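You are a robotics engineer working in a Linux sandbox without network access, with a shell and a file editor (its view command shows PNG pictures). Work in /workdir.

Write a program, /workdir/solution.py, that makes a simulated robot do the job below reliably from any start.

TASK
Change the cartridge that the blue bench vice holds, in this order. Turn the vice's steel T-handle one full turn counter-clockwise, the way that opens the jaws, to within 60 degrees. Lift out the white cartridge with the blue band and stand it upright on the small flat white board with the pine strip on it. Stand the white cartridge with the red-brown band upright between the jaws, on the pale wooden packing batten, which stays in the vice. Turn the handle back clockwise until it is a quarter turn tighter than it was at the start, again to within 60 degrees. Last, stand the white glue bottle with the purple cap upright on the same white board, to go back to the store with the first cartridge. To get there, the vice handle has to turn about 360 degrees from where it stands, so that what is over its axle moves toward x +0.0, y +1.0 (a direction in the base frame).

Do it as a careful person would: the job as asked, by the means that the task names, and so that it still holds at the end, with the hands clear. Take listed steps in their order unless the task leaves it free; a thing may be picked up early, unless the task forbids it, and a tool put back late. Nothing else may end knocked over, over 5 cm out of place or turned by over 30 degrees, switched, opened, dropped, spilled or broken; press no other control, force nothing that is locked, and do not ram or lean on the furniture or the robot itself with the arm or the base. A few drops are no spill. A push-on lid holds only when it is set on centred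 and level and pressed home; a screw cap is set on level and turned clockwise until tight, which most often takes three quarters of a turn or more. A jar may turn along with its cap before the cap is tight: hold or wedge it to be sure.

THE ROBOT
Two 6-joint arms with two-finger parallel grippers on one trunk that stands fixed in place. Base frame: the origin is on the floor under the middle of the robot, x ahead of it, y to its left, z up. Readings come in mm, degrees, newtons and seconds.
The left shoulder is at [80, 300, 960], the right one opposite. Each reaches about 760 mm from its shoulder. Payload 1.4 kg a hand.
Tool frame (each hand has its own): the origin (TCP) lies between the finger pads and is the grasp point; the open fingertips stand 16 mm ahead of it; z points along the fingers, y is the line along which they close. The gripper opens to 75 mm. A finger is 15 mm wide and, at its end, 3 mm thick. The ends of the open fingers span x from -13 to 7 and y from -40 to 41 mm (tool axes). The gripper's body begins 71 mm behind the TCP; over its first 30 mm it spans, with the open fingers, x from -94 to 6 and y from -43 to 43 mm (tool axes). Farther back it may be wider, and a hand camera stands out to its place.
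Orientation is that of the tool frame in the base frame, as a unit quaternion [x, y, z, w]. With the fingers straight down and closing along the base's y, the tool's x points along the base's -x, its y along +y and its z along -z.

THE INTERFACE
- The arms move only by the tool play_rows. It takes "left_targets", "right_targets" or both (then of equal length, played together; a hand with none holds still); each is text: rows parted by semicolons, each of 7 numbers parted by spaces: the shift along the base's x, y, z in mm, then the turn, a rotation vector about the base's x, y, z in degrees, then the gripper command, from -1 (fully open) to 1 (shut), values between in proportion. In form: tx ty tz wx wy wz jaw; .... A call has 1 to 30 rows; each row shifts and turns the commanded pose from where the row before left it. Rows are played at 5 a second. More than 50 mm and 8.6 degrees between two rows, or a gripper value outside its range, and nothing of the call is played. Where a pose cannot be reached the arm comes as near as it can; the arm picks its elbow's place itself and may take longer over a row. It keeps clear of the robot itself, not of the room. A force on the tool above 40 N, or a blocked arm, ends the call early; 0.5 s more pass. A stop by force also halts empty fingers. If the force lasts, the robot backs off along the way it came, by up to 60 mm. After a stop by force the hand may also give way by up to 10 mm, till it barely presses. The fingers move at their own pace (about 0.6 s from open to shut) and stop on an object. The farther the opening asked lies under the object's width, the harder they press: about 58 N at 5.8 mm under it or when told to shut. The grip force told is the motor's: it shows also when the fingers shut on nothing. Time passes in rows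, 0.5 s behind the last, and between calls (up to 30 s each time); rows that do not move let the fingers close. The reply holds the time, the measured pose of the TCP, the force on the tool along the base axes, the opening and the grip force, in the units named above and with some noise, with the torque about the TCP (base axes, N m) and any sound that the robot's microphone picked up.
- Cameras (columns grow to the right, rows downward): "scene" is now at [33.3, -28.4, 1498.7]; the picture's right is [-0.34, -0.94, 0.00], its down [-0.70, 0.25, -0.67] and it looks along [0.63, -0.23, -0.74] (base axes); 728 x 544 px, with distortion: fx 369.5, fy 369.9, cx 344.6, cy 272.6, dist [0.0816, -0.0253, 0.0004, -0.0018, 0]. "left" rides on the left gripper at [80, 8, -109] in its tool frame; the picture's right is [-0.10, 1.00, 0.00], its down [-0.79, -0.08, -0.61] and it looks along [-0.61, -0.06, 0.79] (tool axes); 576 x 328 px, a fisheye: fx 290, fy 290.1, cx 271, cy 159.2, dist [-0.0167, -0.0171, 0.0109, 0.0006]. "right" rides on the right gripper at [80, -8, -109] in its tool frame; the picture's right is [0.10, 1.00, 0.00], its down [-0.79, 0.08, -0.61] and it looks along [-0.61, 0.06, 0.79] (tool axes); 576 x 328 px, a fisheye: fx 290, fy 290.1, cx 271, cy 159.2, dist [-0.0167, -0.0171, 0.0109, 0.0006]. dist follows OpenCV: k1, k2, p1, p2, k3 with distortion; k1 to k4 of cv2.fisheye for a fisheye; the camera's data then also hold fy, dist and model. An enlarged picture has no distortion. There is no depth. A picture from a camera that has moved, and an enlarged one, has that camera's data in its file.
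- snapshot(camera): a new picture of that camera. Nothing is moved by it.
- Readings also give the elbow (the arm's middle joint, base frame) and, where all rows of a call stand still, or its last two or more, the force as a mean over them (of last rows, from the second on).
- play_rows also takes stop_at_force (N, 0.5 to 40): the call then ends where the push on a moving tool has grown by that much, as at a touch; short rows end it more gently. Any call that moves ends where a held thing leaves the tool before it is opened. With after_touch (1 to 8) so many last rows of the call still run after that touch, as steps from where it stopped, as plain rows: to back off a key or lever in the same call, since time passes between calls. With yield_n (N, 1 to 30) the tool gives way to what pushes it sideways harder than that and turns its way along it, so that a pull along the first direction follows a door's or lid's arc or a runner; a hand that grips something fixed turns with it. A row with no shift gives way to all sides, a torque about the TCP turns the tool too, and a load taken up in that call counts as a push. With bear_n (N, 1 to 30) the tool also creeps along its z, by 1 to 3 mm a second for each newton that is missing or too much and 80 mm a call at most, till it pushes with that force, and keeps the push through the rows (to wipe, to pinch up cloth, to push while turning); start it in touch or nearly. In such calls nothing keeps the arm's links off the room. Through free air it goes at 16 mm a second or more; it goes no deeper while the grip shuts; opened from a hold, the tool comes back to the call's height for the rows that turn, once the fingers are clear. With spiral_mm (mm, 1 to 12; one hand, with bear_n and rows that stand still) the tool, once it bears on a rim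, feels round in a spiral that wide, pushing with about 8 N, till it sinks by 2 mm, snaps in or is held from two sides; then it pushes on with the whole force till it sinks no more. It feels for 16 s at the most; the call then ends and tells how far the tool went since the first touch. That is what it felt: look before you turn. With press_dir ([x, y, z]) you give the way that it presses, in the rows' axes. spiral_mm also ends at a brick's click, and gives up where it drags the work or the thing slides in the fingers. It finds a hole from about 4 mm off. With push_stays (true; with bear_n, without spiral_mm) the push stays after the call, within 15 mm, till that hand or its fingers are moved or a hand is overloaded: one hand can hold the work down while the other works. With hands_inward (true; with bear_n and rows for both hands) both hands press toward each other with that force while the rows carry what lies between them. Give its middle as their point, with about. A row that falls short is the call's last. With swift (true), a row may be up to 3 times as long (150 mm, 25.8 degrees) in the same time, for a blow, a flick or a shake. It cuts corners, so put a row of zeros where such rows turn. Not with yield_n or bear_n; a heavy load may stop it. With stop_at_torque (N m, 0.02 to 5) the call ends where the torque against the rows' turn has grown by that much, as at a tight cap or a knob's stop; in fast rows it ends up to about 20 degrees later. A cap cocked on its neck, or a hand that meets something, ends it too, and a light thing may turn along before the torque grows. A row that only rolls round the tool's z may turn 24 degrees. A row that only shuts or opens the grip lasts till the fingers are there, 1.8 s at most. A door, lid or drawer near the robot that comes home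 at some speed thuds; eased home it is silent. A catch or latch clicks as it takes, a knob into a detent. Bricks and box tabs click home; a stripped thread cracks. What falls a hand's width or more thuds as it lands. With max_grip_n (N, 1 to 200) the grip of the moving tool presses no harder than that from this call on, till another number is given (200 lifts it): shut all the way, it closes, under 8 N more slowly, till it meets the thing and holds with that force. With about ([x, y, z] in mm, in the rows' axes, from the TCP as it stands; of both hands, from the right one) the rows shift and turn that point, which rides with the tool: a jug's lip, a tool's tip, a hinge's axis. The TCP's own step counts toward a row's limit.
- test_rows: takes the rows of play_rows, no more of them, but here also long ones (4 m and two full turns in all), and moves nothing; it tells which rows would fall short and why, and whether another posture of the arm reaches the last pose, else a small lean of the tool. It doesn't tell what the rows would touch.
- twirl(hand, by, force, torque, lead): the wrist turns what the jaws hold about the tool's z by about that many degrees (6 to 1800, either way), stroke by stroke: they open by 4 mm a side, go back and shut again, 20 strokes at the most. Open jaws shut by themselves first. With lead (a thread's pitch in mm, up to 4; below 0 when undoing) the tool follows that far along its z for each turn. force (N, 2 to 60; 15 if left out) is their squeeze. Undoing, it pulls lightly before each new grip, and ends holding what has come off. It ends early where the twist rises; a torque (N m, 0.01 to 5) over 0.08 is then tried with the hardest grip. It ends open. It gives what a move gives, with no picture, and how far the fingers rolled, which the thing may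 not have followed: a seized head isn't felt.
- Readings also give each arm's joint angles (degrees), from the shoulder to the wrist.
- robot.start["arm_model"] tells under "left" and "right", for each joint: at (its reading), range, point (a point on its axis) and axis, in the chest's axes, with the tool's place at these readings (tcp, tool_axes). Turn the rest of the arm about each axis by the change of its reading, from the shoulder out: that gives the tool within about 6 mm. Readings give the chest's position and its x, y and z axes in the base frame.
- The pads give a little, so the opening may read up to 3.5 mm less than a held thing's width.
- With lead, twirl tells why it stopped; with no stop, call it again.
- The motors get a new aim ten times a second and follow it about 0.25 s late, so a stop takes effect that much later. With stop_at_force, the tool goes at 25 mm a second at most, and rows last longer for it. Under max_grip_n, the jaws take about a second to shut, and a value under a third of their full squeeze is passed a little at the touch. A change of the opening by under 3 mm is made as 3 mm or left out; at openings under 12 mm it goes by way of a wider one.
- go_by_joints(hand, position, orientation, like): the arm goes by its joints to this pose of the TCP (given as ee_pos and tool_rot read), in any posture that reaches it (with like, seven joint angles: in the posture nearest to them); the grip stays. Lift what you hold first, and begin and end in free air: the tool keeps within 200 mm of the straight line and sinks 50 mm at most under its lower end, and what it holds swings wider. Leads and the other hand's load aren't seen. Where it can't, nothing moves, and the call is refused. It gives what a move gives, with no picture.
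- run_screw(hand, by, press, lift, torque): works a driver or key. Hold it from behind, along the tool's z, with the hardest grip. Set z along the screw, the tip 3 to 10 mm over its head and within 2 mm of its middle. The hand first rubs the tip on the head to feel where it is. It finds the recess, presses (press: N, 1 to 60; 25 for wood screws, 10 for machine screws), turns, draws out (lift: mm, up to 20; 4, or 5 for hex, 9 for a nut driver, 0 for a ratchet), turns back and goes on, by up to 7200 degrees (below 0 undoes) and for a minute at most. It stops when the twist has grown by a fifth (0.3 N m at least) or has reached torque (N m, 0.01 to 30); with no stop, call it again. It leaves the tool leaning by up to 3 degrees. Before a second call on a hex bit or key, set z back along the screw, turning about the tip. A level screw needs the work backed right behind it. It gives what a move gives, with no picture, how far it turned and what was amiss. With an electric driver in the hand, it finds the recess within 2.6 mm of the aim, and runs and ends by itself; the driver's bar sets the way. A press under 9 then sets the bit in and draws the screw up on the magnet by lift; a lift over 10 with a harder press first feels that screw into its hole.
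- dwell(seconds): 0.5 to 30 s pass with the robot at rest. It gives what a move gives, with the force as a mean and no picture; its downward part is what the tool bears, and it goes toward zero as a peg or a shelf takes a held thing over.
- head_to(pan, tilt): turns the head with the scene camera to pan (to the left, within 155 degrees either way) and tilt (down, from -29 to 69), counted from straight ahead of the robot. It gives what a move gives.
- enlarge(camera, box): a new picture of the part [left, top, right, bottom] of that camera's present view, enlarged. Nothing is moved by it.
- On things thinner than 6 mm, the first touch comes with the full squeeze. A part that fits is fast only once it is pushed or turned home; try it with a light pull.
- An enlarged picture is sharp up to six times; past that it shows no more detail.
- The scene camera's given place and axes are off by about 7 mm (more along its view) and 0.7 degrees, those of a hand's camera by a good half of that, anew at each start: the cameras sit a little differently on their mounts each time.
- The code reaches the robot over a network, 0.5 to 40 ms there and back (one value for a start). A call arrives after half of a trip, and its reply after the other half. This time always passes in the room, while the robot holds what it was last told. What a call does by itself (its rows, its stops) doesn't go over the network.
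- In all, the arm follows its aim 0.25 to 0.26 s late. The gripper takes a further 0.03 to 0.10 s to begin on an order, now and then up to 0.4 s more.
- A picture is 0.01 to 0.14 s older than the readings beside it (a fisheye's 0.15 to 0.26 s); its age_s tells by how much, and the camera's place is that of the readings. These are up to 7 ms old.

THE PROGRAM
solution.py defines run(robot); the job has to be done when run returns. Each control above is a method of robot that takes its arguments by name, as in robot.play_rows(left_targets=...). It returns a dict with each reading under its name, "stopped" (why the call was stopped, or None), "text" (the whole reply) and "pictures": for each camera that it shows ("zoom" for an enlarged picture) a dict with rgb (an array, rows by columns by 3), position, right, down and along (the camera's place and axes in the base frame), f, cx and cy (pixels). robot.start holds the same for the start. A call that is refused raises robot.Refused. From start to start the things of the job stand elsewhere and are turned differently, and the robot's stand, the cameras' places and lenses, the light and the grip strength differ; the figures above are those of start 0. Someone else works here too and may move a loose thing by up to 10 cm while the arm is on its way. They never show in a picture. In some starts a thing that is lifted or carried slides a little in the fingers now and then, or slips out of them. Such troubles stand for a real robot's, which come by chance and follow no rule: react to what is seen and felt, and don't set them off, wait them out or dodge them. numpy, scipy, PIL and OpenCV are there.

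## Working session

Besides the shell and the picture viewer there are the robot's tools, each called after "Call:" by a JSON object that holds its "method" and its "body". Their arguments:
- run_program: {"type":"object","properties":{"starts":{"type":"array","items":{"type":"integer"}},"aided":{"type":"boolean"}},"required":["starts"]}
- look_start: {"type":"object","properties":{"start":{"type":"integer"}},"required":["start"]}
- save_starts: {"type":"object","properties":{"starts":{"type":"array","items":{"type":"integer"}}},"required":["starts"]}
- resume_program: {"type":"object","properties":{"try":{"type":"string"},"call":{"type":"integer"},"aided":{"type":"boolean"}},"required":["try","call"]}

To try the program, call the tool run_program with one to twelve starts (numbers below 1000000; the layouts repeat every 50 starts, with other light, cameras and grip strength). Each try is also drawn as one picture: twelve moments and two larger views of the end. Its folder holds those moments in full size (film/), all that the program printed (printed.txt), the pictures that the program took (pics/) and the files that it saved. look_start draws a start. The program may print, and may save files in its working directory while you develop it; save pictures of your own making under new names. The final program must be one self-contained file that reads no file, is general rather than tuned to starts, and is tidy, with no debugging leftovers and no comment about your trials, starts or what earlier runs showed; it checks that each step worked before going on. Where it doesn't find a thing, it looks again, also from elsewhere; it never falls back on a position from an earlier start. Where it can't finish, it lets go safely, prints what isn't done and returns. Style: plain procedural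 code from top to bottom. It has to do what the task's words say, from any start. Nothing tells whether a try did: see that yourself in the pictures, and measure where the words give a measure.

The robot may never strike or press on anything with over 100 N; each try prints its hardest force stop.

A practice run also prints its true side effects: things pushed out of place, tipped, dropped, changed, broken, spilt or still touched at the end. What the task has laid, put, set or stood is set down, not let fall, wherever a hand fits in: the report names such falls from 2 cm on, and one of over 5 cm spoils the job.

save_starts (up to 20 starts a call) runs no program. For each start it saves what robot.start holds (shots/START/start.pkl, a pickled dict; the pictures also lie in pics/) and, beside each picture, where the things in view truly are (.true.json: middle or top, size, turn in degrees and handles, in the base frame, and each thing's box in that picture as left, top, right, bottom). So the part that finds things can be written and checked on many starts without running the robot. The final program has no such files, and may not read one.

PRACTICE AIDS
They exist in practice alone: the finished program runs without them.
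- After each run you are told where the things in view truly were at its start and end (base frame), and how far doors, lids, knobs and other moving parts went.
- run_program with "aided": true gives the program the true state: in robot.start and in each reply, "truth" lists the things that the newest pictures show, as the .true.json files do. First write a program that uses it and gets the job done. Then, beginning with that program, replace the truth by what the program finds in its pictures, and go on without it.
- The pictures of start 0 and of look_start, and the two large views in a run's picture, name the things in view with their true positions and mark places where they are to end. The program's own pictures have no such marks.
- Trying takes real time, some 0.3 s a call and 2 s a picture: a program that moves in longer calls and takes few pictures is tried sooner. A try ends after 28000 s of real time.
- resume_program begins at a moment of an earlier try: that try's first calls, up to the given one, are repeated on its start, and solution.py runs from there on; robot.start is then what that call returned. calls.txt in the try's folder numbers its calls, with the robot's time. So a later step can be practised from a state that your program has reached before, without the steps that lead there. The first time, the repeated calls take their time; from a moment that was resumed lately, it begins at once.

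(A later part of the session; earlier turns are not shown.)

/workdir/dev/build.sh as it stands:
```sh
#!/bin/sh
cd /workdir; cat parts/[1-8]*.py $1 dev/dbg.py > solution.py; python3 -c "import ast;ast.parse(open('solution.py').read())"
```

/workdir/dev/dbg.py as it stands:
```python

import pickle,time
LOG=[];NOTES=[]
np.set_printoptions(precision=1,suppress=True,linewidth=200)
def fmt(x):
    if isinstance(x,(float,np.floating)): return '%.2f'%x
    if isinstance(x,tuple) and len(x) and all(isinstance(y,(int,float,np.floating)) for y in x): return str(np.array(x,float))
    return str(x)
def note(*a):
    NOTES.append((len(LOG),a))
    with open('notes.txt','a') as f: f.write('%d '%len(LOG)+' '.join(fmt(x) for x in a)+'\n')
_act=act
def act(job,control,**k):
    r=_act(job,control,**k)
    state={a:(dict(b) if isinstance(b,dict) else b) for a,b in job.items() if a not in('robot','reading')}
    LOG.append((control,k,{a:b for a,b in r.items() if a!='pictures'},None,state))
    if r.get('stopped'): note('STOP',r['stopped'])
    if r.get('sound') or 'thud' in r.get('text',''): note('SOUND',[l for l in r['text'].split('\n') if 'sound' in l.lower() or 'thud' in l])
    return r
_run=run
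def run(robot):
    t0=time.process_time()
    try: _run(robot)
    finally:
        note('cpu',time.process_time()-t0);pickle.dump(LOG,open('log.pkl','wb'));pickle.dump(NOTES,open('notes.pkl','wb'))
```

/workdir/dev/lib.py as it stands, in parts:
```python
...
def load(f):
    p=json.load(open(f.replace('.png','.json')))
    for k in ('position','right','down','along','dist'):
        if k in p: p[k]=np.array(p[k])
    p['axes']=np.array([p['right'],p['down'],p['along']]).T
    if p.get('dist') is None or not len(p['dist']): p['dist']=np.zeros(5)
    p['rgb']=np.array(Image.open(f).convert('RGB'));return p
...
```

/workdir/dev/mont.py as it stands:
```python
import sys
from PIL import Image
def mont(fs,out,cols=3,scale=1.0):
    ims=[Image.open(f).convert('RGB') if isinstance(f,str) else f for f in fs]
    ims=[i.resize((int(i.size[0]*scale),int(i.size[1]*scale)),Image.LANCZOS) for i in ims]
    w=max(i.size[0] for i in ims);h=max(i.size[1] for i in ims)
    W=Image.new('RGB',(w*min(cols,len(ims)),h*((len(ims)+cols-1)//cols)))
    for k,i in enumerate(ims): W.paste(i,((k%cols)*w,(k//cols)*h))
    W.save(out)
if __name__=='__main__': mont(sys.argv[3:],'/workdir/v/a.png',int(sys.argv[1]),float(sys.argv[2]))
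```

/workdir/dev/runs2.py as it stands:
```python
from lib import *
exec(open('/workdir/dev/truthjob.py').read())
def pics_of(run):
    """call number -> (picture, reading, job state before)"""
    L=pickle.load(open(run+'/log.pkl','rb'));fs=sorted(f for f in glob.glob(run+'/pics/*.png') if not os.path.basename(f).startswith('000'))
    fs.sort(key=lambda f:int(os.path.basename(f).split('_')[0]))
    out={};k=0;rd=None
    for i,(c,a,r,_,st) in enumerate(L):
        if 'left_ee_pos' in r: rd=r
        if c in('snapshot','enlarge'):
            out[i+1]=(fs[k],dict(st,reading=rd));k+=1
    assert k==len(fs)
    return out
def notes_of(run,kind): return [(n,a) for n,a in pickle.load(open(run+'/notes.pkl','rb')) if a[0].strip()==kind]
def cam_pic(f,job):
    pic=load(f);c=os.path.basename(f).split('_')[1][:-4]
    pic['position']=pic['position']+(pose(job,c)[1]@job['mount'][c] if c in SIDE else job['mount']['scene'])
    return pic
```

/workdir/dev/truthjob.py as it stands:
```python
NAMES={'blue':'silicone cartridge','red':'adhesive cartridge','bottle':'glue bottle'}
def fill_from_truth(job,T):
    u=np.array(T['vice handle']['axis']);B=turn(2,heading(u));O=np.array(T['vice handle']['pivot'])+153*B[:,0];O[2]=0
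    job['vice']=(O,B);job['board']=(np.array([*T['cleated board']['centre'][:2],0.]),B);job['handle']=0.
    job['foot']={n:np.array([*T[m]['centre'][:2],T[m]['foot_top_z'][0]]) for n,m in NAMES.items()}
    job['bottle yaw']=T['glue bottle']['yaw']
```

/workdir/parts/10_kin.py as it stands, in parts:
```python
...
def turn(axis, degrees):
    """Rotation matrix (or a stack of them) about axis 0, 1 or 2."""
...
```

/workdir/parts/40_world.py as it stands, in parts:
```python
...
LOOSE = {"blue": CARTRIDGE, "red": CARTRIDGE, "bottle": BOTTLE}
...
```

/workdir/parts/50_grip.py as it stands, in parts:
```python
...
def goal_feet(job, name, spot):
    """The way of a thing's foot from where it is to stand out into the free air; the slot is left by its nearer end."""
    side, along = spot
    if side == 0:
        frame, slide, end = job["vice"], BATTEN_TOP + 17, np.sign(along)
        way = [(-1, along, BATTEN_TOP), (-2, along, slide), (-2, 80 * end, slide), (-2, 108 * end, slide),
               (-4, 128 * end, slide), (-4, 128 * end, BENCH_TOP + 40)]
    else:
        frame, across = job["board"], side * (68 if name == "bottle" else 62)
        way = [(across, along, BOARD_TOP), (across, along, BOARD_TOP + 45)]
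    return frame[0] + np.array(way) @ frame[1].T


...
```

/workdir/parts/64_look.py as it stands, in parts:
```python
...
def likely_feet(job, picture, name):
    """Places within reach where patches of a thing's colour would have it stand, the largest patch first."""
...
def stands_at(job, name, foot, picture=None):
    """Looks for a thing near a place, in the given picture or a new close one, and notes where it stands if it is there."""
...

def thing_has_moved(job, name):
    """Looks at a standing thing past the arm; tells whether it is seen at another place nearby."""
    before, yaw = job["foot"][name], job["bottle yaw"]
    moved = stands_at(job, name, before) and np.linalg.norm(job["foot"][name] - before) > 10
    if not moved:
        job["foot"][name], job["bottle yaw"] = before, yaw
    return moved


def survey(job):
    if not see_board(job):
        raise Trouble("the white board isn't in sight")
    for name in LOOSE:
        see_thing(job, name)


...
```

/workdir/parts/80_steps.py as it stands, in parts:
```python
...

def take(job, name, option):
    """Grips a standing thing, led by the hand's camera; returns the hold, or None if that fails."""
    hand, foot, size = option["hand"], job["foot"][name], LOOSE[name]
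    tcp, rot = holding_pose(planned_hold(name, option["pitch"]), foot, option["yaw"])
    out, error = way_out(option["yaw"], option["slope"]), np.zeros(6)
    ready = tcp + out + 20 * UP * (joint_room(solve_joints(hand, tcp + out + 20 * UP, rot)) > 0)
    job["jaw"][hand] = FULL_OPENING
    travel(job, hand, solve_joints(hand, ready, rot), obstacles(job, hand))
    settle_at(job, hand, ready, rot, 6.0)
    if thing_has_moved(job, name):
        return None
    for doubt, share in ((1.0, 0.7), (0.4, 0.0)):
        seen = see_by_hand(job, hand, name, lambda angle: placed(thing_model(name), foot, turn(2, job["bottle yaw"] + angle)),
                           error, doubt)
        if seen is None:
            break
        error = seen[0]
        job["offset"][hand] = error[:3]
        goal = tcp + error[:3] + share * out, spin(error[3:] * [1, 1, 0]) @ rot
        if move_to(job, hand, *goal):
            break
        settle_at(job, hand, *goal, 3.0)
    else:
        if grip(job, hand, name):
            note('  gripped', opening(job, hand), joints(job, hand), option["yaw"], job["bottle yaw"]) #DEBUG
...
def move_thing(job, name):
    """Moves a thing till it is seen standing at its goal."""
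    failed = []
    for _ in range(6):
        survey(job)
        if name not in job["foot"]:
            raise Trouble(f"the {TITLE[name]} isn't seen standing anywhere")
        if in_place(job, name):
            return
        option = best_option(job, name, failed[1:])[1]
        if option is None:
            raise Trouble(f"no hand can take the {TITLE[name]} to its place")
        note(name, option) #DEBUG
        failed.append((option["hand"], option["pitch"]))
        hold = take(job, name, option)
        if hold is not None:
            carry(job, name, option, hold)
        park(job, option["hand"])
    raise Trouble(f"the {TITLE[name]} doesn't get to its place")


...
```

Call:
{"method": "resume_program", "body": {"try": "runs/024_start69", "call": 203, "aided": true}}

```text
start 69: the program ran to its end; ended at 431 s after 57 calls; force stops 0; side effects: none; picture: runs/025_start69/film.png
truly, at the start (base frame, mm): vice handle middle [574.0, -148.0, 777.0], turned to 720.0 degrees (shut 0.0, open 4900.0); silicone cartridge middle [672.0, -20.0, 940.0], turned 45.0 degrees; cleated board middle [765.0, 129.0, 868.0], turned 135.0 degrees; adhesive cartridge middle [491.0, 334.0, 977.0], turned -126.0 degrees; pale batten middle [687.0, -35.0, 808.0], turned 45.0 degrees; glue bottle middle [533.0, 201.0, 947.0], turned 124.0 degrees; vice jaw middle [659.0, -62.0, 813.0], slid to 6.0 (shut -2.0, open 55.0)
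truly, at the end (base frame, mm): vice handle middle [574.0, -147.0, 777.0], turned to 802.2 degrees (shut 0.0, open 4900.0); silicone cartridge middle [717.0, 88.0, 995.0], turned 77.0 degrees; cleated board middle [765.0, 129.0, 868.0], turned 135.0 degrees; adhesive cartridge middle [678.0, -25.0, 940.0], turned -165.0 degrees; pale batten middle [687.0, -34.0, 808.0], turned 45.0 degrees; glue bottle middle [533.0, 201.0, 947.0], turned 124.0 degrees
truly, parts that move: vice handle turns from 0 (shut) to 4900 (open) degrees: 720 at the start, 361.8 to 802.2 on the way, 802.2 at the end; vice jaw slides from -2 (shut) to 55 (open) mm: 6 at the start, 2 to 6.9 on the way, 6.9 at the end; back right carcass screw slides from -1 (shut) to 23 (open) mm: 0 at the start, 0 to 0 on the way, 0 at the end; front right carcass screw slides from -1 (shut) to 23 (open) mm: 0 at the start, 0 to 0 on the way, 0 at the end
first {'centre': [677.0, -26.0, 940.0], 'yaw': -151.0, 'tilt': 0, 'foot_top_z': [823.0, 1058.0]}
['stroke', 'right', '-24', '98.65', '-91.35'] {'centre': [677.0, -26.0, 940.0], 'yaw': -151.0, 'tilt': 0, 'foot_top_z': [823.0, 1058.0]}
['   crank', '92', '98.80', 'f', '9.70'] {'centre': [677.0, -26.0, 940.0], 'yaw': -151.0, 'tilt': 0, 'foot_top_z': [823.0, 1058.0]}
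['   crank', '87', '91.40', 'f', '11.20'] {'centre': [677.0, -25.0, 940.0], 'yaw': -151.0, 'tilt': 0, 'foot_top_z': [823.0, 1058.0]}
['   crank', '79', '81.20', 'f', '11.70'] {'centre': [677.0, -25.0, 940.0], 'yaw': -151.0, 'tilt': 0, 'foot_top_z': [823.0, 1058.0]}
['   crank', '57', '59.10', 'f', '12.10'] {'centre': [678.0, -25.0, 940.0], 'yaw': -151.0, 'tilt': 0, 'foot_top_z': [823.0, 1058.0]}
['   crank', '35', '48.10', 'f', '14.50'] {'centre': [678.0, -25.0, 940.0], 'yaw': -151.0, 'tilt': 0, 'foot_top_z': [823.0, 1058.0]}
['   crank', '24', '44.40', 'f', '18.20'] {'centre': [678.0, -25.0, 940.0], 'yaw': -152.0, 'tilt': 0, 'foot_top_z': [823.0, 1058.0]}
['   crank', '20', '40.40', 'f', '21.90'] {'centre': [678.0, -25.0, 940.0], 'yaw': -153.0, 'tilt': 0, 'foot_top_z': [823.0, 1058.0]}
['   crank', '16', '40.30', 'f', '24.00'] {'centre': [678.0, -25.0, 940.0], 'yaw': -155.0, 'tilt': 0, 'foot_top_z': [823.0, 1058.0]}
['stroke', 'right', '-24', '41.28', '-88.72'] {'centre': [678.0, -25.0, 940.0], 'yaw': -156.0, 'tilt': 0, 'foot_top_z': [823.0, 1058.0]}
['   crank', '28', '28.60', 'f', '9.40'] {'centre': [678.0, -25.0, 940.0], 'yaw': -158.0, 'tilt': 0, 'foot_top_z': [823.0, 1058.0]}
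['   crank', '5', '0.50', 'f', '8.60'] {'centre': [678.0, -25.0, 940.0], 'yaw': -160.0, 'tilt': 0, 'foot_top_z': [823.0, 1058.0]}
['   crank', '-24', '-22.00', 'f', '9.00'] {'centre': [678.0, -25.0, 940.0], 'yaw': -161.0, 'tilt': 0, 'foot_top_z': [823.0, 1058.0]}
['   crank', '-46', '-44.50', 'f', '9.50'] {'centre': [678.0, -25.0, 940.0], 'yaw': -163.0, 'tilt': 0, 'foot_top_z': [823.0, 1058.0]}
['   crank', '-69', '-67.20', 'f', '9.90'] {'centre': [678.0, -25.0, 940.0], 'yaw': -164.0, 'tilt': 0, 'foot_top_z': [823.0, 1058.0]}
['   crank', '-89', '-85.60', 'f', '10.60'] {'centre': [678.0, -25.0, 940.0], 'yaw': -165.0, 'tilt': 0, 'foot_top_z': [823.0, 1058.0]}
```

```bash
cd /workdir && sh dev/build.sh && cd dev && cat > w4.py <<'E'
from runs2 import *
import lib
def note(*a): pass
lib.note=note
rng=np.random.default_rng(0);res=[]
for run in sorted(glob.glob('/workdir/runs/016_*')+glob.glob('/workdir/runs/024_*')):
    P=pics_of(run);N=pickle.load(open(run+'/notes.pkl','rb'));seen=set();out=[]
    for k,(n,a) in enumerate(N):
        if a[0] in LOOSE and a[0] not in seen:
            seen.add(a[0]);name=a[0]
            n2=next(m for m,b in N[k:] if b[0]=='stands')
            f,job=P[n2];pic=cam_pic(f,job);true=job['foot'][name].copy();r=[]
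            for d in (0,25,45,80):
                if name=='blue' and d: continue
                before=true+d*turn(2,rng.uniform(0,360))[:,0];j=dict(job,foot=dict(job['foot'],**{name:before}))
                old=stands_at(j,name,before,pic) and np.linalg.norm(j['foot'][name]-before)>10
                j=dict(job,foot=dict(job['foot'],**{name:before}))
                new=any(stands_at(j,name,ft,pic) for ft in [before]+likely_feet(j,pic,name)) and np.linalg.norm(j['foot'][name]-before)>10
                r.append('%d%d'%(old,new));res.append((name,d,old,new))
            out.append(name+' '+' '.join(r))
    print(os.path.basename(run),' | '.join(out),flush=True)
for name in LOOSE:
    for d in (0,25,45,80):
        x=[r[2:] for r in res if r[:2]==(name,d)]
        if x: print(name,d,np.mean(x,0).round(2)*100)
E
time python3 w4.py
```

```text
016_start15 blue 00 | red 00 11 11 01 | bottle 00 00 00 00
016_start17 blue 00 | red 00 00 00 00 | bottle 00 00 00 00
016_start18 blue 00 | red 00 00 00 00 | bottle 00 00 00 00
016_start19 blue 00 | red 00 00 00 00 | bottle 00 11 11 01
016_start2 blue 00 | red 00 11 11 01 | bottle 00 00 00 00
016_start20 blue 00 | red 00 00 00 00 | bottle 00 00 00 00
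016_start21 blue 00 | red 00 11 01 01 | bottle 00 11 11 01
016_start22 blue 00 | red 00 00 00 00 | bottle 00 00 00 00
016_start23 blue 00 | red 00 00 00 00 | bottle 00 11 11 01
016_start26 blue 00 | red 00 00 00 00 | bottle 00 11 11 01
024_start0 blue 00 | red 00 11 01 01 | bottle 00 11 11 01
024_start1 blue 00 | red 00 00 00 00 | bottle 00 11 11 01
024_start13 blue 00 | red 00 00 00 00 | bottle 00 00 00 00
024_start14 blue 00 | red 00 11 11 01 | bottle 00 00 00 00
024_start24 blue 00 | red 00 00 00 00 | bottle 00 00 00 00
024_start25 blue 00 | red 00 11 11 01 | bottle 00 11 01 01
024_start27 blue 00 | red 00 11 11 01 | bottle 00 00 00 00
024_start28 blue 00 | red 00 11 11 01 | bottle 00 00 00 00
024_start29 blue 00 | red 00 00 00 00 | bottle 00 00 00 00
024_start65 blue 00 | red 00 00 00 00 | bottle 00 00 00 00
024_start69 blue 00 | red 00 00 00 00 | bottle 00 11 11 01
024_start73 blue 00 | red 00 11 11 01 | bottle 00 11 11 01
blue 0 [0. 0.]
red 0 [0. 0.]
red 25 [41. 41.]
red 45 [32. 41.]
red 80 [ 0. 41.]
bottle 0 [0. 0.]
bottle 25 [41. 41.]
bottle 45 [36. 41.]
bottle 80 [ 0. 41.]
real	4m17.785s
user	8m9.772s
sys	0m1.805s
```

```bash
cd /workdir && python3 - <<'E'
def sub(f,a,b):
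    s=open(f).read();assert s.count(a)==1,(f,a,s.count(a));open(f,'w').write(s.replace(a,b))
s=open('parts/64_look.py').read()
i,j=s.index('def thing_has_moved('),s.index('def survey(')
open('parts/64_look.py','w').write(s[:i]+s[j:])
f='parts/80_steps.py'
sub(f,'''def take(job, name, option):
    """Grips a standing thing, led by the hand's camera; returns the hold, or None if that fails."""''','''def take(job, name, option, leeway):
    """Grips a standing thing, led by the hand's camera; returns the hold, or None if that fails.

    A thing that shows farther from its place than the leeway may have been moved, and is left for a new look."""''')
sub(f,'''    if thing_has_moved(job, name):
        return None
''','')
sub(f,'''        if seen is None:
            break
        error = seen[0]''','''        if seen is None or np.linalg.norm(seen[0][:2]) > leeway:
            break
        error = seen[0]''')
sub(f,'''        failed.append((option["hand"], option["pitch"]))
        hold = take(job, name, option)
''','''        hold = take(job, name, option, 50.0 if failed else 20.0)
        failed.append((option["hand"], option["pitch"]))
''')
sub('parts/50_grip.py','(68 if name == "bottle" else 62)','(66 if name == "bottle" else 62)')
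E
cat > dev/xfake.py <<'E'

_move,_survey=move_thing,survey
FAKE={}
def survey(job):
    _survey(job)
    for name in list(FAKE):
        job['foot'][name]=job['foot'][name]+FAKE.pop(name)
def move_thing(job,name):
    if name!='blue':
        rng=np.random.default_rng(int(abs(job['foot'][name][0])*100))
        FAKE[name]=rng.choice([18,28,40,60,90])*turn(2,rng.uniform(0,360))[:,0];note('FAKE',name,FAKE[name])
    _move(job,name)
STEPS=[(a,move_thing if b is _move else b,c) for a,b,c in STEPS]
E
sh dev/build.sh dev/xfake.py
```

```text
(no output)
```

Call:
{"method": "run_program", "body": {"starts": [53,56,60,61,67]}}

```text
start 53: the program ran to its end; ended at 543 s after 307 calls; force stops 0; side effects: none; picture: runs/026_start53/film.png
truly, at the start (base frame, mm): vice handle middle [538.0, -183.0, 777.0], turned to 720.0 degrees (shut 0.0, open 4900.0); silicone cartridge middle [637.0, -55.0, 940.0], turned 45.0 degrees; cleated board middle [716.0, 161.0, 868.0], turned 135.0 degrees; adhesive cartridge middle [405.0, 303.0, 977.0], turned 91.0 degrees; pale batten middle [652.0, -70.0, 808.0], turned 45.0 degrees; glue bottle middle [539.0, 293.0, 947.0], turned -157.0 degrees; vice jaw middle [623.0, -98.0, 813.0], slid to 6.0 (shut -2.0, open 55.0); front right carcass screw middle [756.0, 444.0, 1023.0], slid to 0.0 (shut -1.0, open 23.0); pine cleat middle [716.0, 161.0, 886.0], turned 135.0 degrees
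truly, at the end (base frame, mm): vice handle middle [539.0, -182.0, 777.0], turned to 803.3 degrees (shut 0.0, open 4900.0); silicone cartridge middle [673.0, 119.0, 994.0], turned 79.0 degrees; cleated board middle [716.0, 161.0, 868.0], turned 135.0 degrees; adhesive cartridge middle [649.0, -67.0, 940.0], turned 45.0 degrees; pale batten middle [652.0, -70.0, 808.0], turned 45.0 degrees; glue bottle middle [590.0, 186.0, 965.0], turned 143.0 degrees
truly, parts that move: vice handle turns from 0 (shut) to 4900 (open) degrees: 720 at the start, 359.4 to 803.3 on the way, 803.3 at the end; vice jaw slides from -2 (shut) to 55 (open) mm: 6 at the start, 2 to 6.9 on the way, 6.9 at the end; front right carcass screw slides from -1 (shut) to 23 (open) mm: 0 at the start, 0 to 0 on the way, 0 at the end; left cleat screw slides from -1 (shut) to 27 (open) mm: 26 at the start, 26 to 26 on the way, 26 at the end; right cleat screw slides from -1 (shut) to 27 (open) mm: 26 at the start, 26 to 26 on the way, 26 at the end; back right carcass screw slides from -1 (shut) to 23 (open) mm: 0 at the start, 0 to 0 on the way, 0 at the end

start 56: the program ran to its end; ended at 559 s after 331 calls; force stops 0; side effects: none; picture: runs/026_start56/film.png
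truly, at the start (base frame, mm): vice handle middle [351.0, -210.0, 777.0], turned to 720.0 degrees (shut 0.0, open 4900.0); silicone cartridge middle [512.0, -190.0, 940.0], turned 0.0 degrees; cleated board middle [720.0, -31.0, 868.0], turned 90.0 degrees; adhesive cartridge middle [602.0, 250.0, 977.0], turned 64.0 degrees; pale batten middle [511.0, -210.0, 808.0], turned 0.0 degrees; glue bottle middle [576.0, 125.0, 947.0], turned 85.0 degrees; vice jaw middle [472.0, -210.0, 813.0], slid to 6.0 (shut -2.0, open 55.0); worktop end piece middle [770.0, -281.0, 914.0], turned 0.0 degrees; pine cleat middle [720.0, -31.0, 886.0], turned 90.0 degrees
truly, at the end (base frame, mm): vice handle middle [352.0, -210.0, 777.0], turned to 807.4 degrees (shut 0.0, open 4900.0); silicone cartridge middle [658.0, -82.0, 994.0], turned -13.0 degrees; cleated board middle [720.0, -31.0, 868.0], turned 90.0 degrees; adhesive cartridge middle [512.0, -202.0, 940.0], turned 30.0 degrees; pale batten middle [512.0, -210.0, 808.0], turned 0.0 degrees; glue bottle middle [645.0, 87.0, 964.0], turned 161.0 degrees
truly, parts that move: vice handle turns from 0 (shut) to 4900 (open) degrees: 720 at the start, 360.6 to 807.4 on the way, 807.4 at the end; vice jaw slides from -2 (shut) to 55 (open) mm: 6 at the start, 2 to 7 on the way, 7 at the end; left cleat screw slides from -1 (shut) to 27 (open) mm: 26 at the start, 26 to 26 on the way, 26 at the end; back right carcass screw slides from -1 (shut) to 23 (open) mm: 0 at the start, 0 to 0 on the way, 0 at the end; front right carcass screw slides from -1 (shut) to 23 (open) mm: 0 at the start, 0 to 0 on the way, 0 at the end; right cleat screw slides from -1 (shut) to 27 (open) mm: 26 at the start, 26 to 26 on the way, 26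 at the end
The blue-band cartridge has slipped out of the fingers.

start 60: the program ran to its end; ended at 269 s after 164 calls; force stops 0; side effects: adhesive tipped; picture: runs/026_start60/film.png
truly, at the start (base frame, mm): vice handle middle [301.0, -510.0, 777.0], turned to 720.0 degrees (shut 0.0, open 4900.0); silicone cartridge middle [462.0, -490.0, 940.0], turned 0.0 degrees; cleated board middle [670.0, -330.0, 868.0], turned 90.0 degrees; adhesive cartridge middle [527.0, -56.0, 977.0], turned 115.0 degrees; pale batten middle [461.0, -510.0, 808.0], turned 0.0 degrees; glue bottle middle [626.0, -41.0, 947.0], turned 1.0 degrees; vice jaw middle [422.0, -510.0, 813.0], slid to 6.0 (shut -2.0, open 55.0)
truly, at the end (base frame, mm): vice handle middle [297.0, -510.0, 777.0], turned to 355.9 degrees (shut 0.0, open 4900.0); silicone cartridge middle [605.0, -384.0, 995.0], turned 10.0 degrees; cleated board middle [670.0, -330.0, 868.0], turned 90.0 degrees; adhesive cartridge middle [527.0, 86.0, 883.0], turned -90.0 degrees; pale batten middle [461.0, -510.0, 808.0], turned 0.0 degrees; glue bottle middle [626.0, -41.0, 947.0], turned 1.0 degrees
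truly, parts that move: vice handle turns from 0 (shut) to 4900 (open) degrees: 720 at the start, 355.9 to 720 on the way, 355.9 at the end; vice jaw slides from -2 (shut) to 55 (open) mm: 6 at the start, 2 to 6 on the way, 2 at the end; left cleat screw slides from -1 (shut) to 27 (open) mm: 26 at the start, 26 to 26 on the way, 26 at the end; back right carcass screw slides from -1 (shut) to 23 (open) mm: 0 at the start, 0 to 0 on the way, 0 at the end; front right carcass screw slides from -1 (shut) to 23 (open) mm: 0 at the start, 0 to 0 on the way, 0 at the end
Stopped, as the red-band cartridge isn't seen standing anywhere. Not done: standing the red-band cartridge between the jaws, closing the vice a quarter turn tighter than it was, standing the glue bottle on the board, making sure that all still stands in its place.

start 61: the program ran to its end; ended at 271 s after 167 calls; force stops 0; side effects: adhesive tipped; adhesive on the floor; picture: runs/026_start61/film.png
truly, at the start (base frame, mm): vice handle middle [503.0, -148.0, 777.0], turned to 720.0 degrees (shut 0.0, open 4900.0); silicone cartridge middle [602.0, -20.0, 940.0], turned 45.0 degrees; cleated board middle [694.0, 129.0, 868.0], turned 135.0 degrees; adhesive cartridge middle [383.0, 311.0, 977.0], turned 159.0 degrees; pale batten middle [616.0, -35.0, 808.0], turned 45.0 degrees; glue bottle middle [478.0, 221.0, 947.0], turned 178.0 degrees; vice jaw middle [588.0, -62.0, 813.0], slid to 6.0 (shut -2.0, open 55.0); pine cleat middle [694.0, 129.0, 886.0], turned 135.0 degrees
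truly, at the end (base frame, mm): vice handle middle [500.0, -150.0, 777.0], turned to 358.0 degrees (shut 0.0, open 4900.0); silicone cartridge middle [651.0, 89.0, 995.0], turned 77.0 degrees; cleated board middle [694.0, 129.0, 868.0], turned 135.0 degrees; adhesive cartridge middle [368.0, 249.0, 24.0], turned 167.0 degrees; pale batten middle [616.0, -35.0, 808.0], turned 45.0 degrees; glue bottle middle [478.0, 221.0, 947.0], turned 178.0 degrees
truly, parts that move: vice handle turns from 0 (shut) to 4900 (open) degrees: 720 at the start, 358 to 720 on the way, 358 at the end; vice jaw slides from -2 (shut) to 55 (open) mm: 6 at the start, 2 to 6 on the way, 2 at the end; back right carcass screw slides from -1 (shut) to 23 (open) mm: 0 at the start, 0 to 0 on the way, 0 at the end; left cleat screw slides from -1 (shut) to 27 (open) mm: 26 at the start, 26 to 26 on the way, 26 at the end; front right carcass screw slides from -1 (shut) to 23 (open) mm: 0 at the start, 0 to 0 on the way, 0 at the end
Stopped, as the red-band cartridge isn't seen standing anywhere. Not done: standing the red-band cartridge between the jaws, closing the vice a quarter turn tighter than it was, standing the glue bottle on the board, making sure that all still stands in its place.

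start 67: the program crashed; ended at 467 s after 278 calls; force stops 1, the hardest at 40 N; side effects: wood glue is still touched; picture: runs/026_start67/film.png
truly, at the start (base frame, mm): vice handle middle [351.0, -210.0, 777.0], turned to 720.0 degrees (shut 0.0, open 4900.0); silicone cartridge middle [512.0, -190.0, 940.0], turned 0.0 degrees; cleated board middle [720.0, -135.0, 868.0], turned 90.0 degrees; adhesive cartridge middle [603.0, 209.0, 977.0], turned -66.0 degrees; pale batten middle [511.0, -210.0, 808.0], turned 0.0 degrees; glue bottle middle [707.0, 123.0, 947.0], turned -1.0 degrees; vice jaw middle [472.0, -210.0, 813.0], slid to 6.0 (shut -2.0, open 55.0); pine cleat middle [720.0, -135.0, 886.0], turned 90.0 degrees; worktop end piece middle [770.0, -385.0, 914.0], turned 0.0 degrees
truly, at the end (base frame, mm): vice handle middle [352.0, -210.0, 777.0], turned to 806.9 degrees (shut 0.0, open 4900.0); silicone cartridge middle [659.0, -135.0, 995.0], turned -7.0 degrees; cleated board middle [720.0, -135.0, 868.0], turned 90.0 degrees; adhesive cartridge middle [512.0, -198.0, 940.0], turned -60.0 degrees; pale batten middle [512.0, -210.0, 808.0], turned 0.0 degrees; glue bottle middle [653.0, -22.0, 1030.0], turned -25.0 degrees; left cleat screw middle [720.0, -65.0, 884.0], slid to 26.0 (shut -1.0, open 27.0); pine cleat middle [720.0, -135.0, 886.0], turned 90.0 degrees; right cleat screw middle [720.0, -205.0, 884.0], slid to 26.0 (shut -1.0, open 27.0); front right carcass screw middle [949.0, 80.0, 1023.0], slid to 0.0 (shut -1.0, open 23.0); vice jaw middle [473.0, -210.0, 813.0], slid to 7.0 (shut -2.0, open 55.0); worktop end piece middle [770.0, -385.0, 914.0], turned 0.0 degrees
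truly, parts that move: vice handle turns from 0 (shut) to 4900 (open) degrees: 720 at the start, 357.2 to 806.9 on the way, 806.9 at the end; vice jaw slides from -2 (shut) to 55 (open) mm: 6 at the start, 2 to 7 on the way, 7 at the end; back right carcass screw slides from -1 (shut) to 23 (open) mm: 0 at the start, 0 to 0 on the way, 0 at the end; front right carcass screw slides from -1 (shut) to 23 (open) mm: 0 at the start, 0 to 0 on the way, 0 at the end; left cleat screw slides from -1 (shut) to 27 (open) mm: 26 at the start, 26 to 26 on the way, 26 at the end; right cleat screw slides from -1 (shut) to 27 (open) mm: 26 at the start, 26 to 26 on the way, 26 at the end
  r = _umath_linalg.det(a, signature=signature)
Traceback (most recent call last):
  File "solution.py", line 1584, in run
    try: _run(robot)
         ~~~~^^^^^^^
  File "solution.py", line 1543, in run
    step(job, argument)
    ~~~~^^^^^^^^^^^^^^^
  File "solution.py", line 1560, in move_thing
    _move(job,name)
    ~~~~~^^^^^^^^^^
  File "solution.py", line 1488, in move_thing
    carry(job, name, option, hold)
    ~~~~~^^^^^^^^^^^^^^^^^^^^^^^^^
  File "solution.py", line 1446, in carry
    if not follow(job, hand, legs, CALM) and bring(job, hand, hold, feet[-1] + job["offset"][hand], yaw, 5.0):
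           ~~~~~~^^^^^^^^^^^^^^^^^^^^^^^
  File "solution.py", line 299, in follow
    rows.append(rows_along(*link_frames(hand, led)[3], speed))
                ~~~~~~~~~~^^^^^^^^^^^^^^^^^^^^^^^^^^^^^^^^^^^
  File "solution.py", line 276, in rows_along
    steps = np.hstack([np.diff(tcps, axis=0), spin_between(rots[:-1], rots[1:])])
                                              ~~~~~~~~~~~~^^^^^^^^^^^^^^^^^^^^^
  File "solution.py", line 51, in spin_between
    return Rotation.from_matrix(b @ np.swapaxes(a, -1, -2)).as_rotvec(degrees=True)
           ~~~~~~~~~~~~~~~~~~~~^^^^^^^^^^^^^^^^^^^^^^^^^^^^
  File "scipy/spatial/transform/_rotation.pyx", line 1159, in scipy.spatial.transform._rotation.Rotation.from_matrix
numpy.linalg.LinAlgError: SVD did not converge
```

```bash
cd /workdir && sh dev/build.sh; for d in runs/026_start*; do echo "== $d $(cat $d/printed.txt)"; grep -E "STOP|SOUND|stands off|FAKE|hand .* (red|bottle)|held .* (red|bottle)|gripped" $d/notes.txt | cut -c1-100 | sed 's/  */ /g'; done
```

```text
== runs/026_start53 
100 gripped 44.80 [-31.8 50.1 67.9 -20.6 0.3 -0.4] -31.39 20.76
115 stands off [-2.6 1.3 -2.8]
127 FAKE red [-86.9 -23.3 0. ]
138 hand right red [ 6. -32.5 -13.2 -1.4 3.9 0.5 6.8] 0.28 False
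155 hand left red [ 6.9 1.2 -0.2 -0.3 -1.3 -0.9 0.9] 0.58 True
157 hand left red [ 8.5 2.8 1.8 0.1 -0.3 -0.9 -0.7] 0.49 True
160 gripped 44.50 [-12.8 -21.8 148.9 -27.6 35.7 -5.7] 23.44 20.23
166 held left red [8.5 2.8 1.8] [ 7.8 -7.2 -0.8 0. 0.2] 0.65
178 stands off [ 1.2 -1.8 3.9]
243 FAKE bottle [-78.6 -43.9 0. ]
253 hand left bottle [61.8 34.6 -5.3 0.4 -1.2 0.4 -3. ] 0.33 True
270 hand left bottle [ 8.3 -2.2 0.3 0.3 1.5 1.7 3.2] 0.52 True
272 hand left bottle [10. 2. 1.4 0.5 0.4 1.6 -3.6] 0.41 True
278 gripped 43.90 [ -6.9 18. 109.4 -0.7 23.9 -16.3] 21.97 21.78
285 held left bottle [10. 2. 1.4] [12.4 -6.5 10.4 -1.3 1.5] 0.61
291 stands off [-5.8 1.3 -9. ]
296 stands off [-0.2 0.1 -0.4]
== runs/026_start56 The blue-band cartridge has slipped out of the fingers.
91 gripped 45.50 [ 10.8 6. 128. -27.3 8.6 -2.1] 20.06 87.12
92 STOP stopped in row 12 (right hand): the held thing left the tool; the commanded pose is now the 
117 gripped 44.90 [ 8.1 7. 127.9 -28. 18.9 -4.7] 27.63 84.98
129 stands off [-0.2 0.6 -0.6]
141 FAKE red [30. 26.5 0. ]
151 hand left red [ 31.6 -10.4 4.1 -1.7 1. -0.3 -1.7] 0.12 False
164 hand left red [-7.8 -3.7 -4.6 -1.7 1.6 1.4 2.5] 0.56 True
168 hand left red [-7.3 -2.9 -5.1 -1.9 1.4 1.2 -2. ] 0.54 True
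171 gripped 45.80 [ -2.6 18.8 103.1 -14.7 -10.1 0.7] -12.52 86.49
179 held left red [-7.3 -2.9 -5.1] [ 1.3 1.6 -5.2 0.9 -0.2] 0.71
200 stands off [ 1.1 -2.9 5.8]
209 stands off [-1.6 0.9 1.3]
272 FAKE bottle [17.8 -2.6 0. ]
282 hand left bottle [-22.3 -0.8 -1.1 0.3 3.4 -2.1 2. ] 0.56 True
294 hand left bottle [-8.1 -5. 0.7 1.6 3.7 0.5 4.3] 0.58 True
297 hand left bottle [-9. -4.7 2. 2.4 3.7 0.7 3.4] 0.45 True
303 gripped 39.40 [ -9.1 45. 63. 43.5 -45.3 47.8] -71.04 81.67
311 held left bottle [-9. -4.7 2. ] [-12.6 5. 4.8 -4.3 0.3] 0.56
319 stands off [-3.9 2.3 -3.3]
== runs/026_start60 Stopped, as the red-band cartridge isn't seen standing anywhere. Not done: standing the red-band cartridge between the jaws, closing the vice a quarter turn tighter than it was, standing the glue bottle on the board, making sure that all still stands in its place.
90 gripped 45.60 [-28.7 0.8 126.5 -14.3 10. -1.8] -18.80 2.67
102 stands off [-2.4 0.1 -2.7]
113 FAKE red [86.8 23.6 0. ]
124 hand right red [-25.6 -11.7 5.3 -5.4 -1.1 -2.1 -2. ] 0.08 False
== runs/026_start61 Stopped, as the red-band cartridge isn't seen standing anywhere. Not done: standing the red-band cartridge between the jaws, closing the vice a quarter turn tighter than it was, standing the glue bottle on the board, making sure that all still stands in its place.
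95 gripped 45.90 [-31.5 35.4 86.1 -18.2 2.2 -0.1] -29.20 0.65
111 stands off [-0.8 0.4 -1.8]
123 FAKE red [ 64.8 -62.5 0. ]
133 SOUND ['heard: thud, thud']
134 hand left red [39.1 -3.5 9.2 1.5 -2.6 3.6 -1.4] 0.18 False
== runs/026_start67 
numpy/linalg/_linalg.py:2431: RuntimeWarning: invalid value encountered in det
  r = _umath_linalg.det(a, signature=signature)
Traceback (most recent call last):
  File "solution.py", line 1584, in run
    try: _run(robot)
         ~~~~^^^^^^^
  File "solution.py", line 1543, in run
    step(job, argument)
    ~~~~^^^^^^^^^^^^^^^
  File "solution.py", line 1560, in move_thing
    _move(job,name)
    ~~~~~^^^^^^^^^^
  File "solution.py", line 1488, in move_thing
    carry(job, name, option, hold)
    ~~~~~^^^^^^^^^^^^^^^^^^^^^^^^^
  File "solution.py", line 1446, in carry
    if not follow(job, hand, legs, CALM) and bring(job, hand, hold, feet[-1] + job["offset"][hand], yaw, 5.0):
           ~~~~~~^^^^^^^^^^^^^^^^^^^^^^^
  File "solution.py", line 299, in follow
    rows.append(rows_along(*link_frames(hand, led)[3], speed))
                ~~~~~~~~~~^^^^^^^^^^^^^^^^^^^^^^^^^^^^^^^^^^^
  File "solution.py", line 276, in rows_along
    steps = np.hstack([np.diff(tcps, axis=0), spin_between(rots[:-1], rots[1:])])
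                                              ~~~~~~~~~~~~^^^^^^^^^^^^^^^^^^^^^
  File "solution.py", line 51, in spin_between
    return Rotation.from_matrix(b @ np.swapaxes(a, -1, -2)).as_rotvec(degrees=True)
           ~~~~~~~~~~~~~~~~~~~~^^^^^^^^^^^^^^^^^^^^^^^^^^^^
  File "scipy/spatial/transform/_rotation.pyx", line 1159, in scipy.spatial.transform._rotation.Rotation.from_matrix
numpy.linalg.LinAlgError: SVD did not converge
90 gripped 44.80 [ 11.1 4.7 127.9 -27.8 10.3 -3.7] 21.78 178.95
103 stands off [-0.4 0.4 -1.8]
114 FAKE red [15.3 -9.4 0. ]
125 hand left red [-9.3 -4.3 -8.9 -0.3 0.1 -2.1 -0.5] 0.56 True
129 hand left red [-8.4 -2.1 -8.9 0.1 0.1 -2.1 -1.3] 0.49 True
132 gripped 44.80 [ -1. 25.6 94.3 -9.6 -36.2 12.4] -39.34 -0.70
139 held left red [-8.4 -2.1 -8.9] [ 3.9 -0.6 -7.1 -0.5 -0.2] 0.70
149 stands off [-0.7 2. -2.5]
205 STOP stopped in row 5 (right hand): the force on the tool passed its limit at 40 N (the readings
232 FAKE bottle [-14.4 10.8 0. ]
243 hand left bottle [ 25.1 -20.7 -10.8 1.8 2.1 -1.5 3.6] 0.44 True
259 hand left bottle [ 12.5 -9.9 -10.3 1.6 1.7 -1. 5.1] 0.40 True
261 hand left bottle [ 16.1 -10. -6. 0.2 0.9 -1. -1.7] 0.32 True
264 gripped 38.10 [-16.8 60.6 45.1 13.7 8.5 -4.4] -6.99 178.82
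271 held left bottle [ 16.1 -10. -6. ] [ 11.1 -12.4 1.3 2.1 -1.7] 0.56
```

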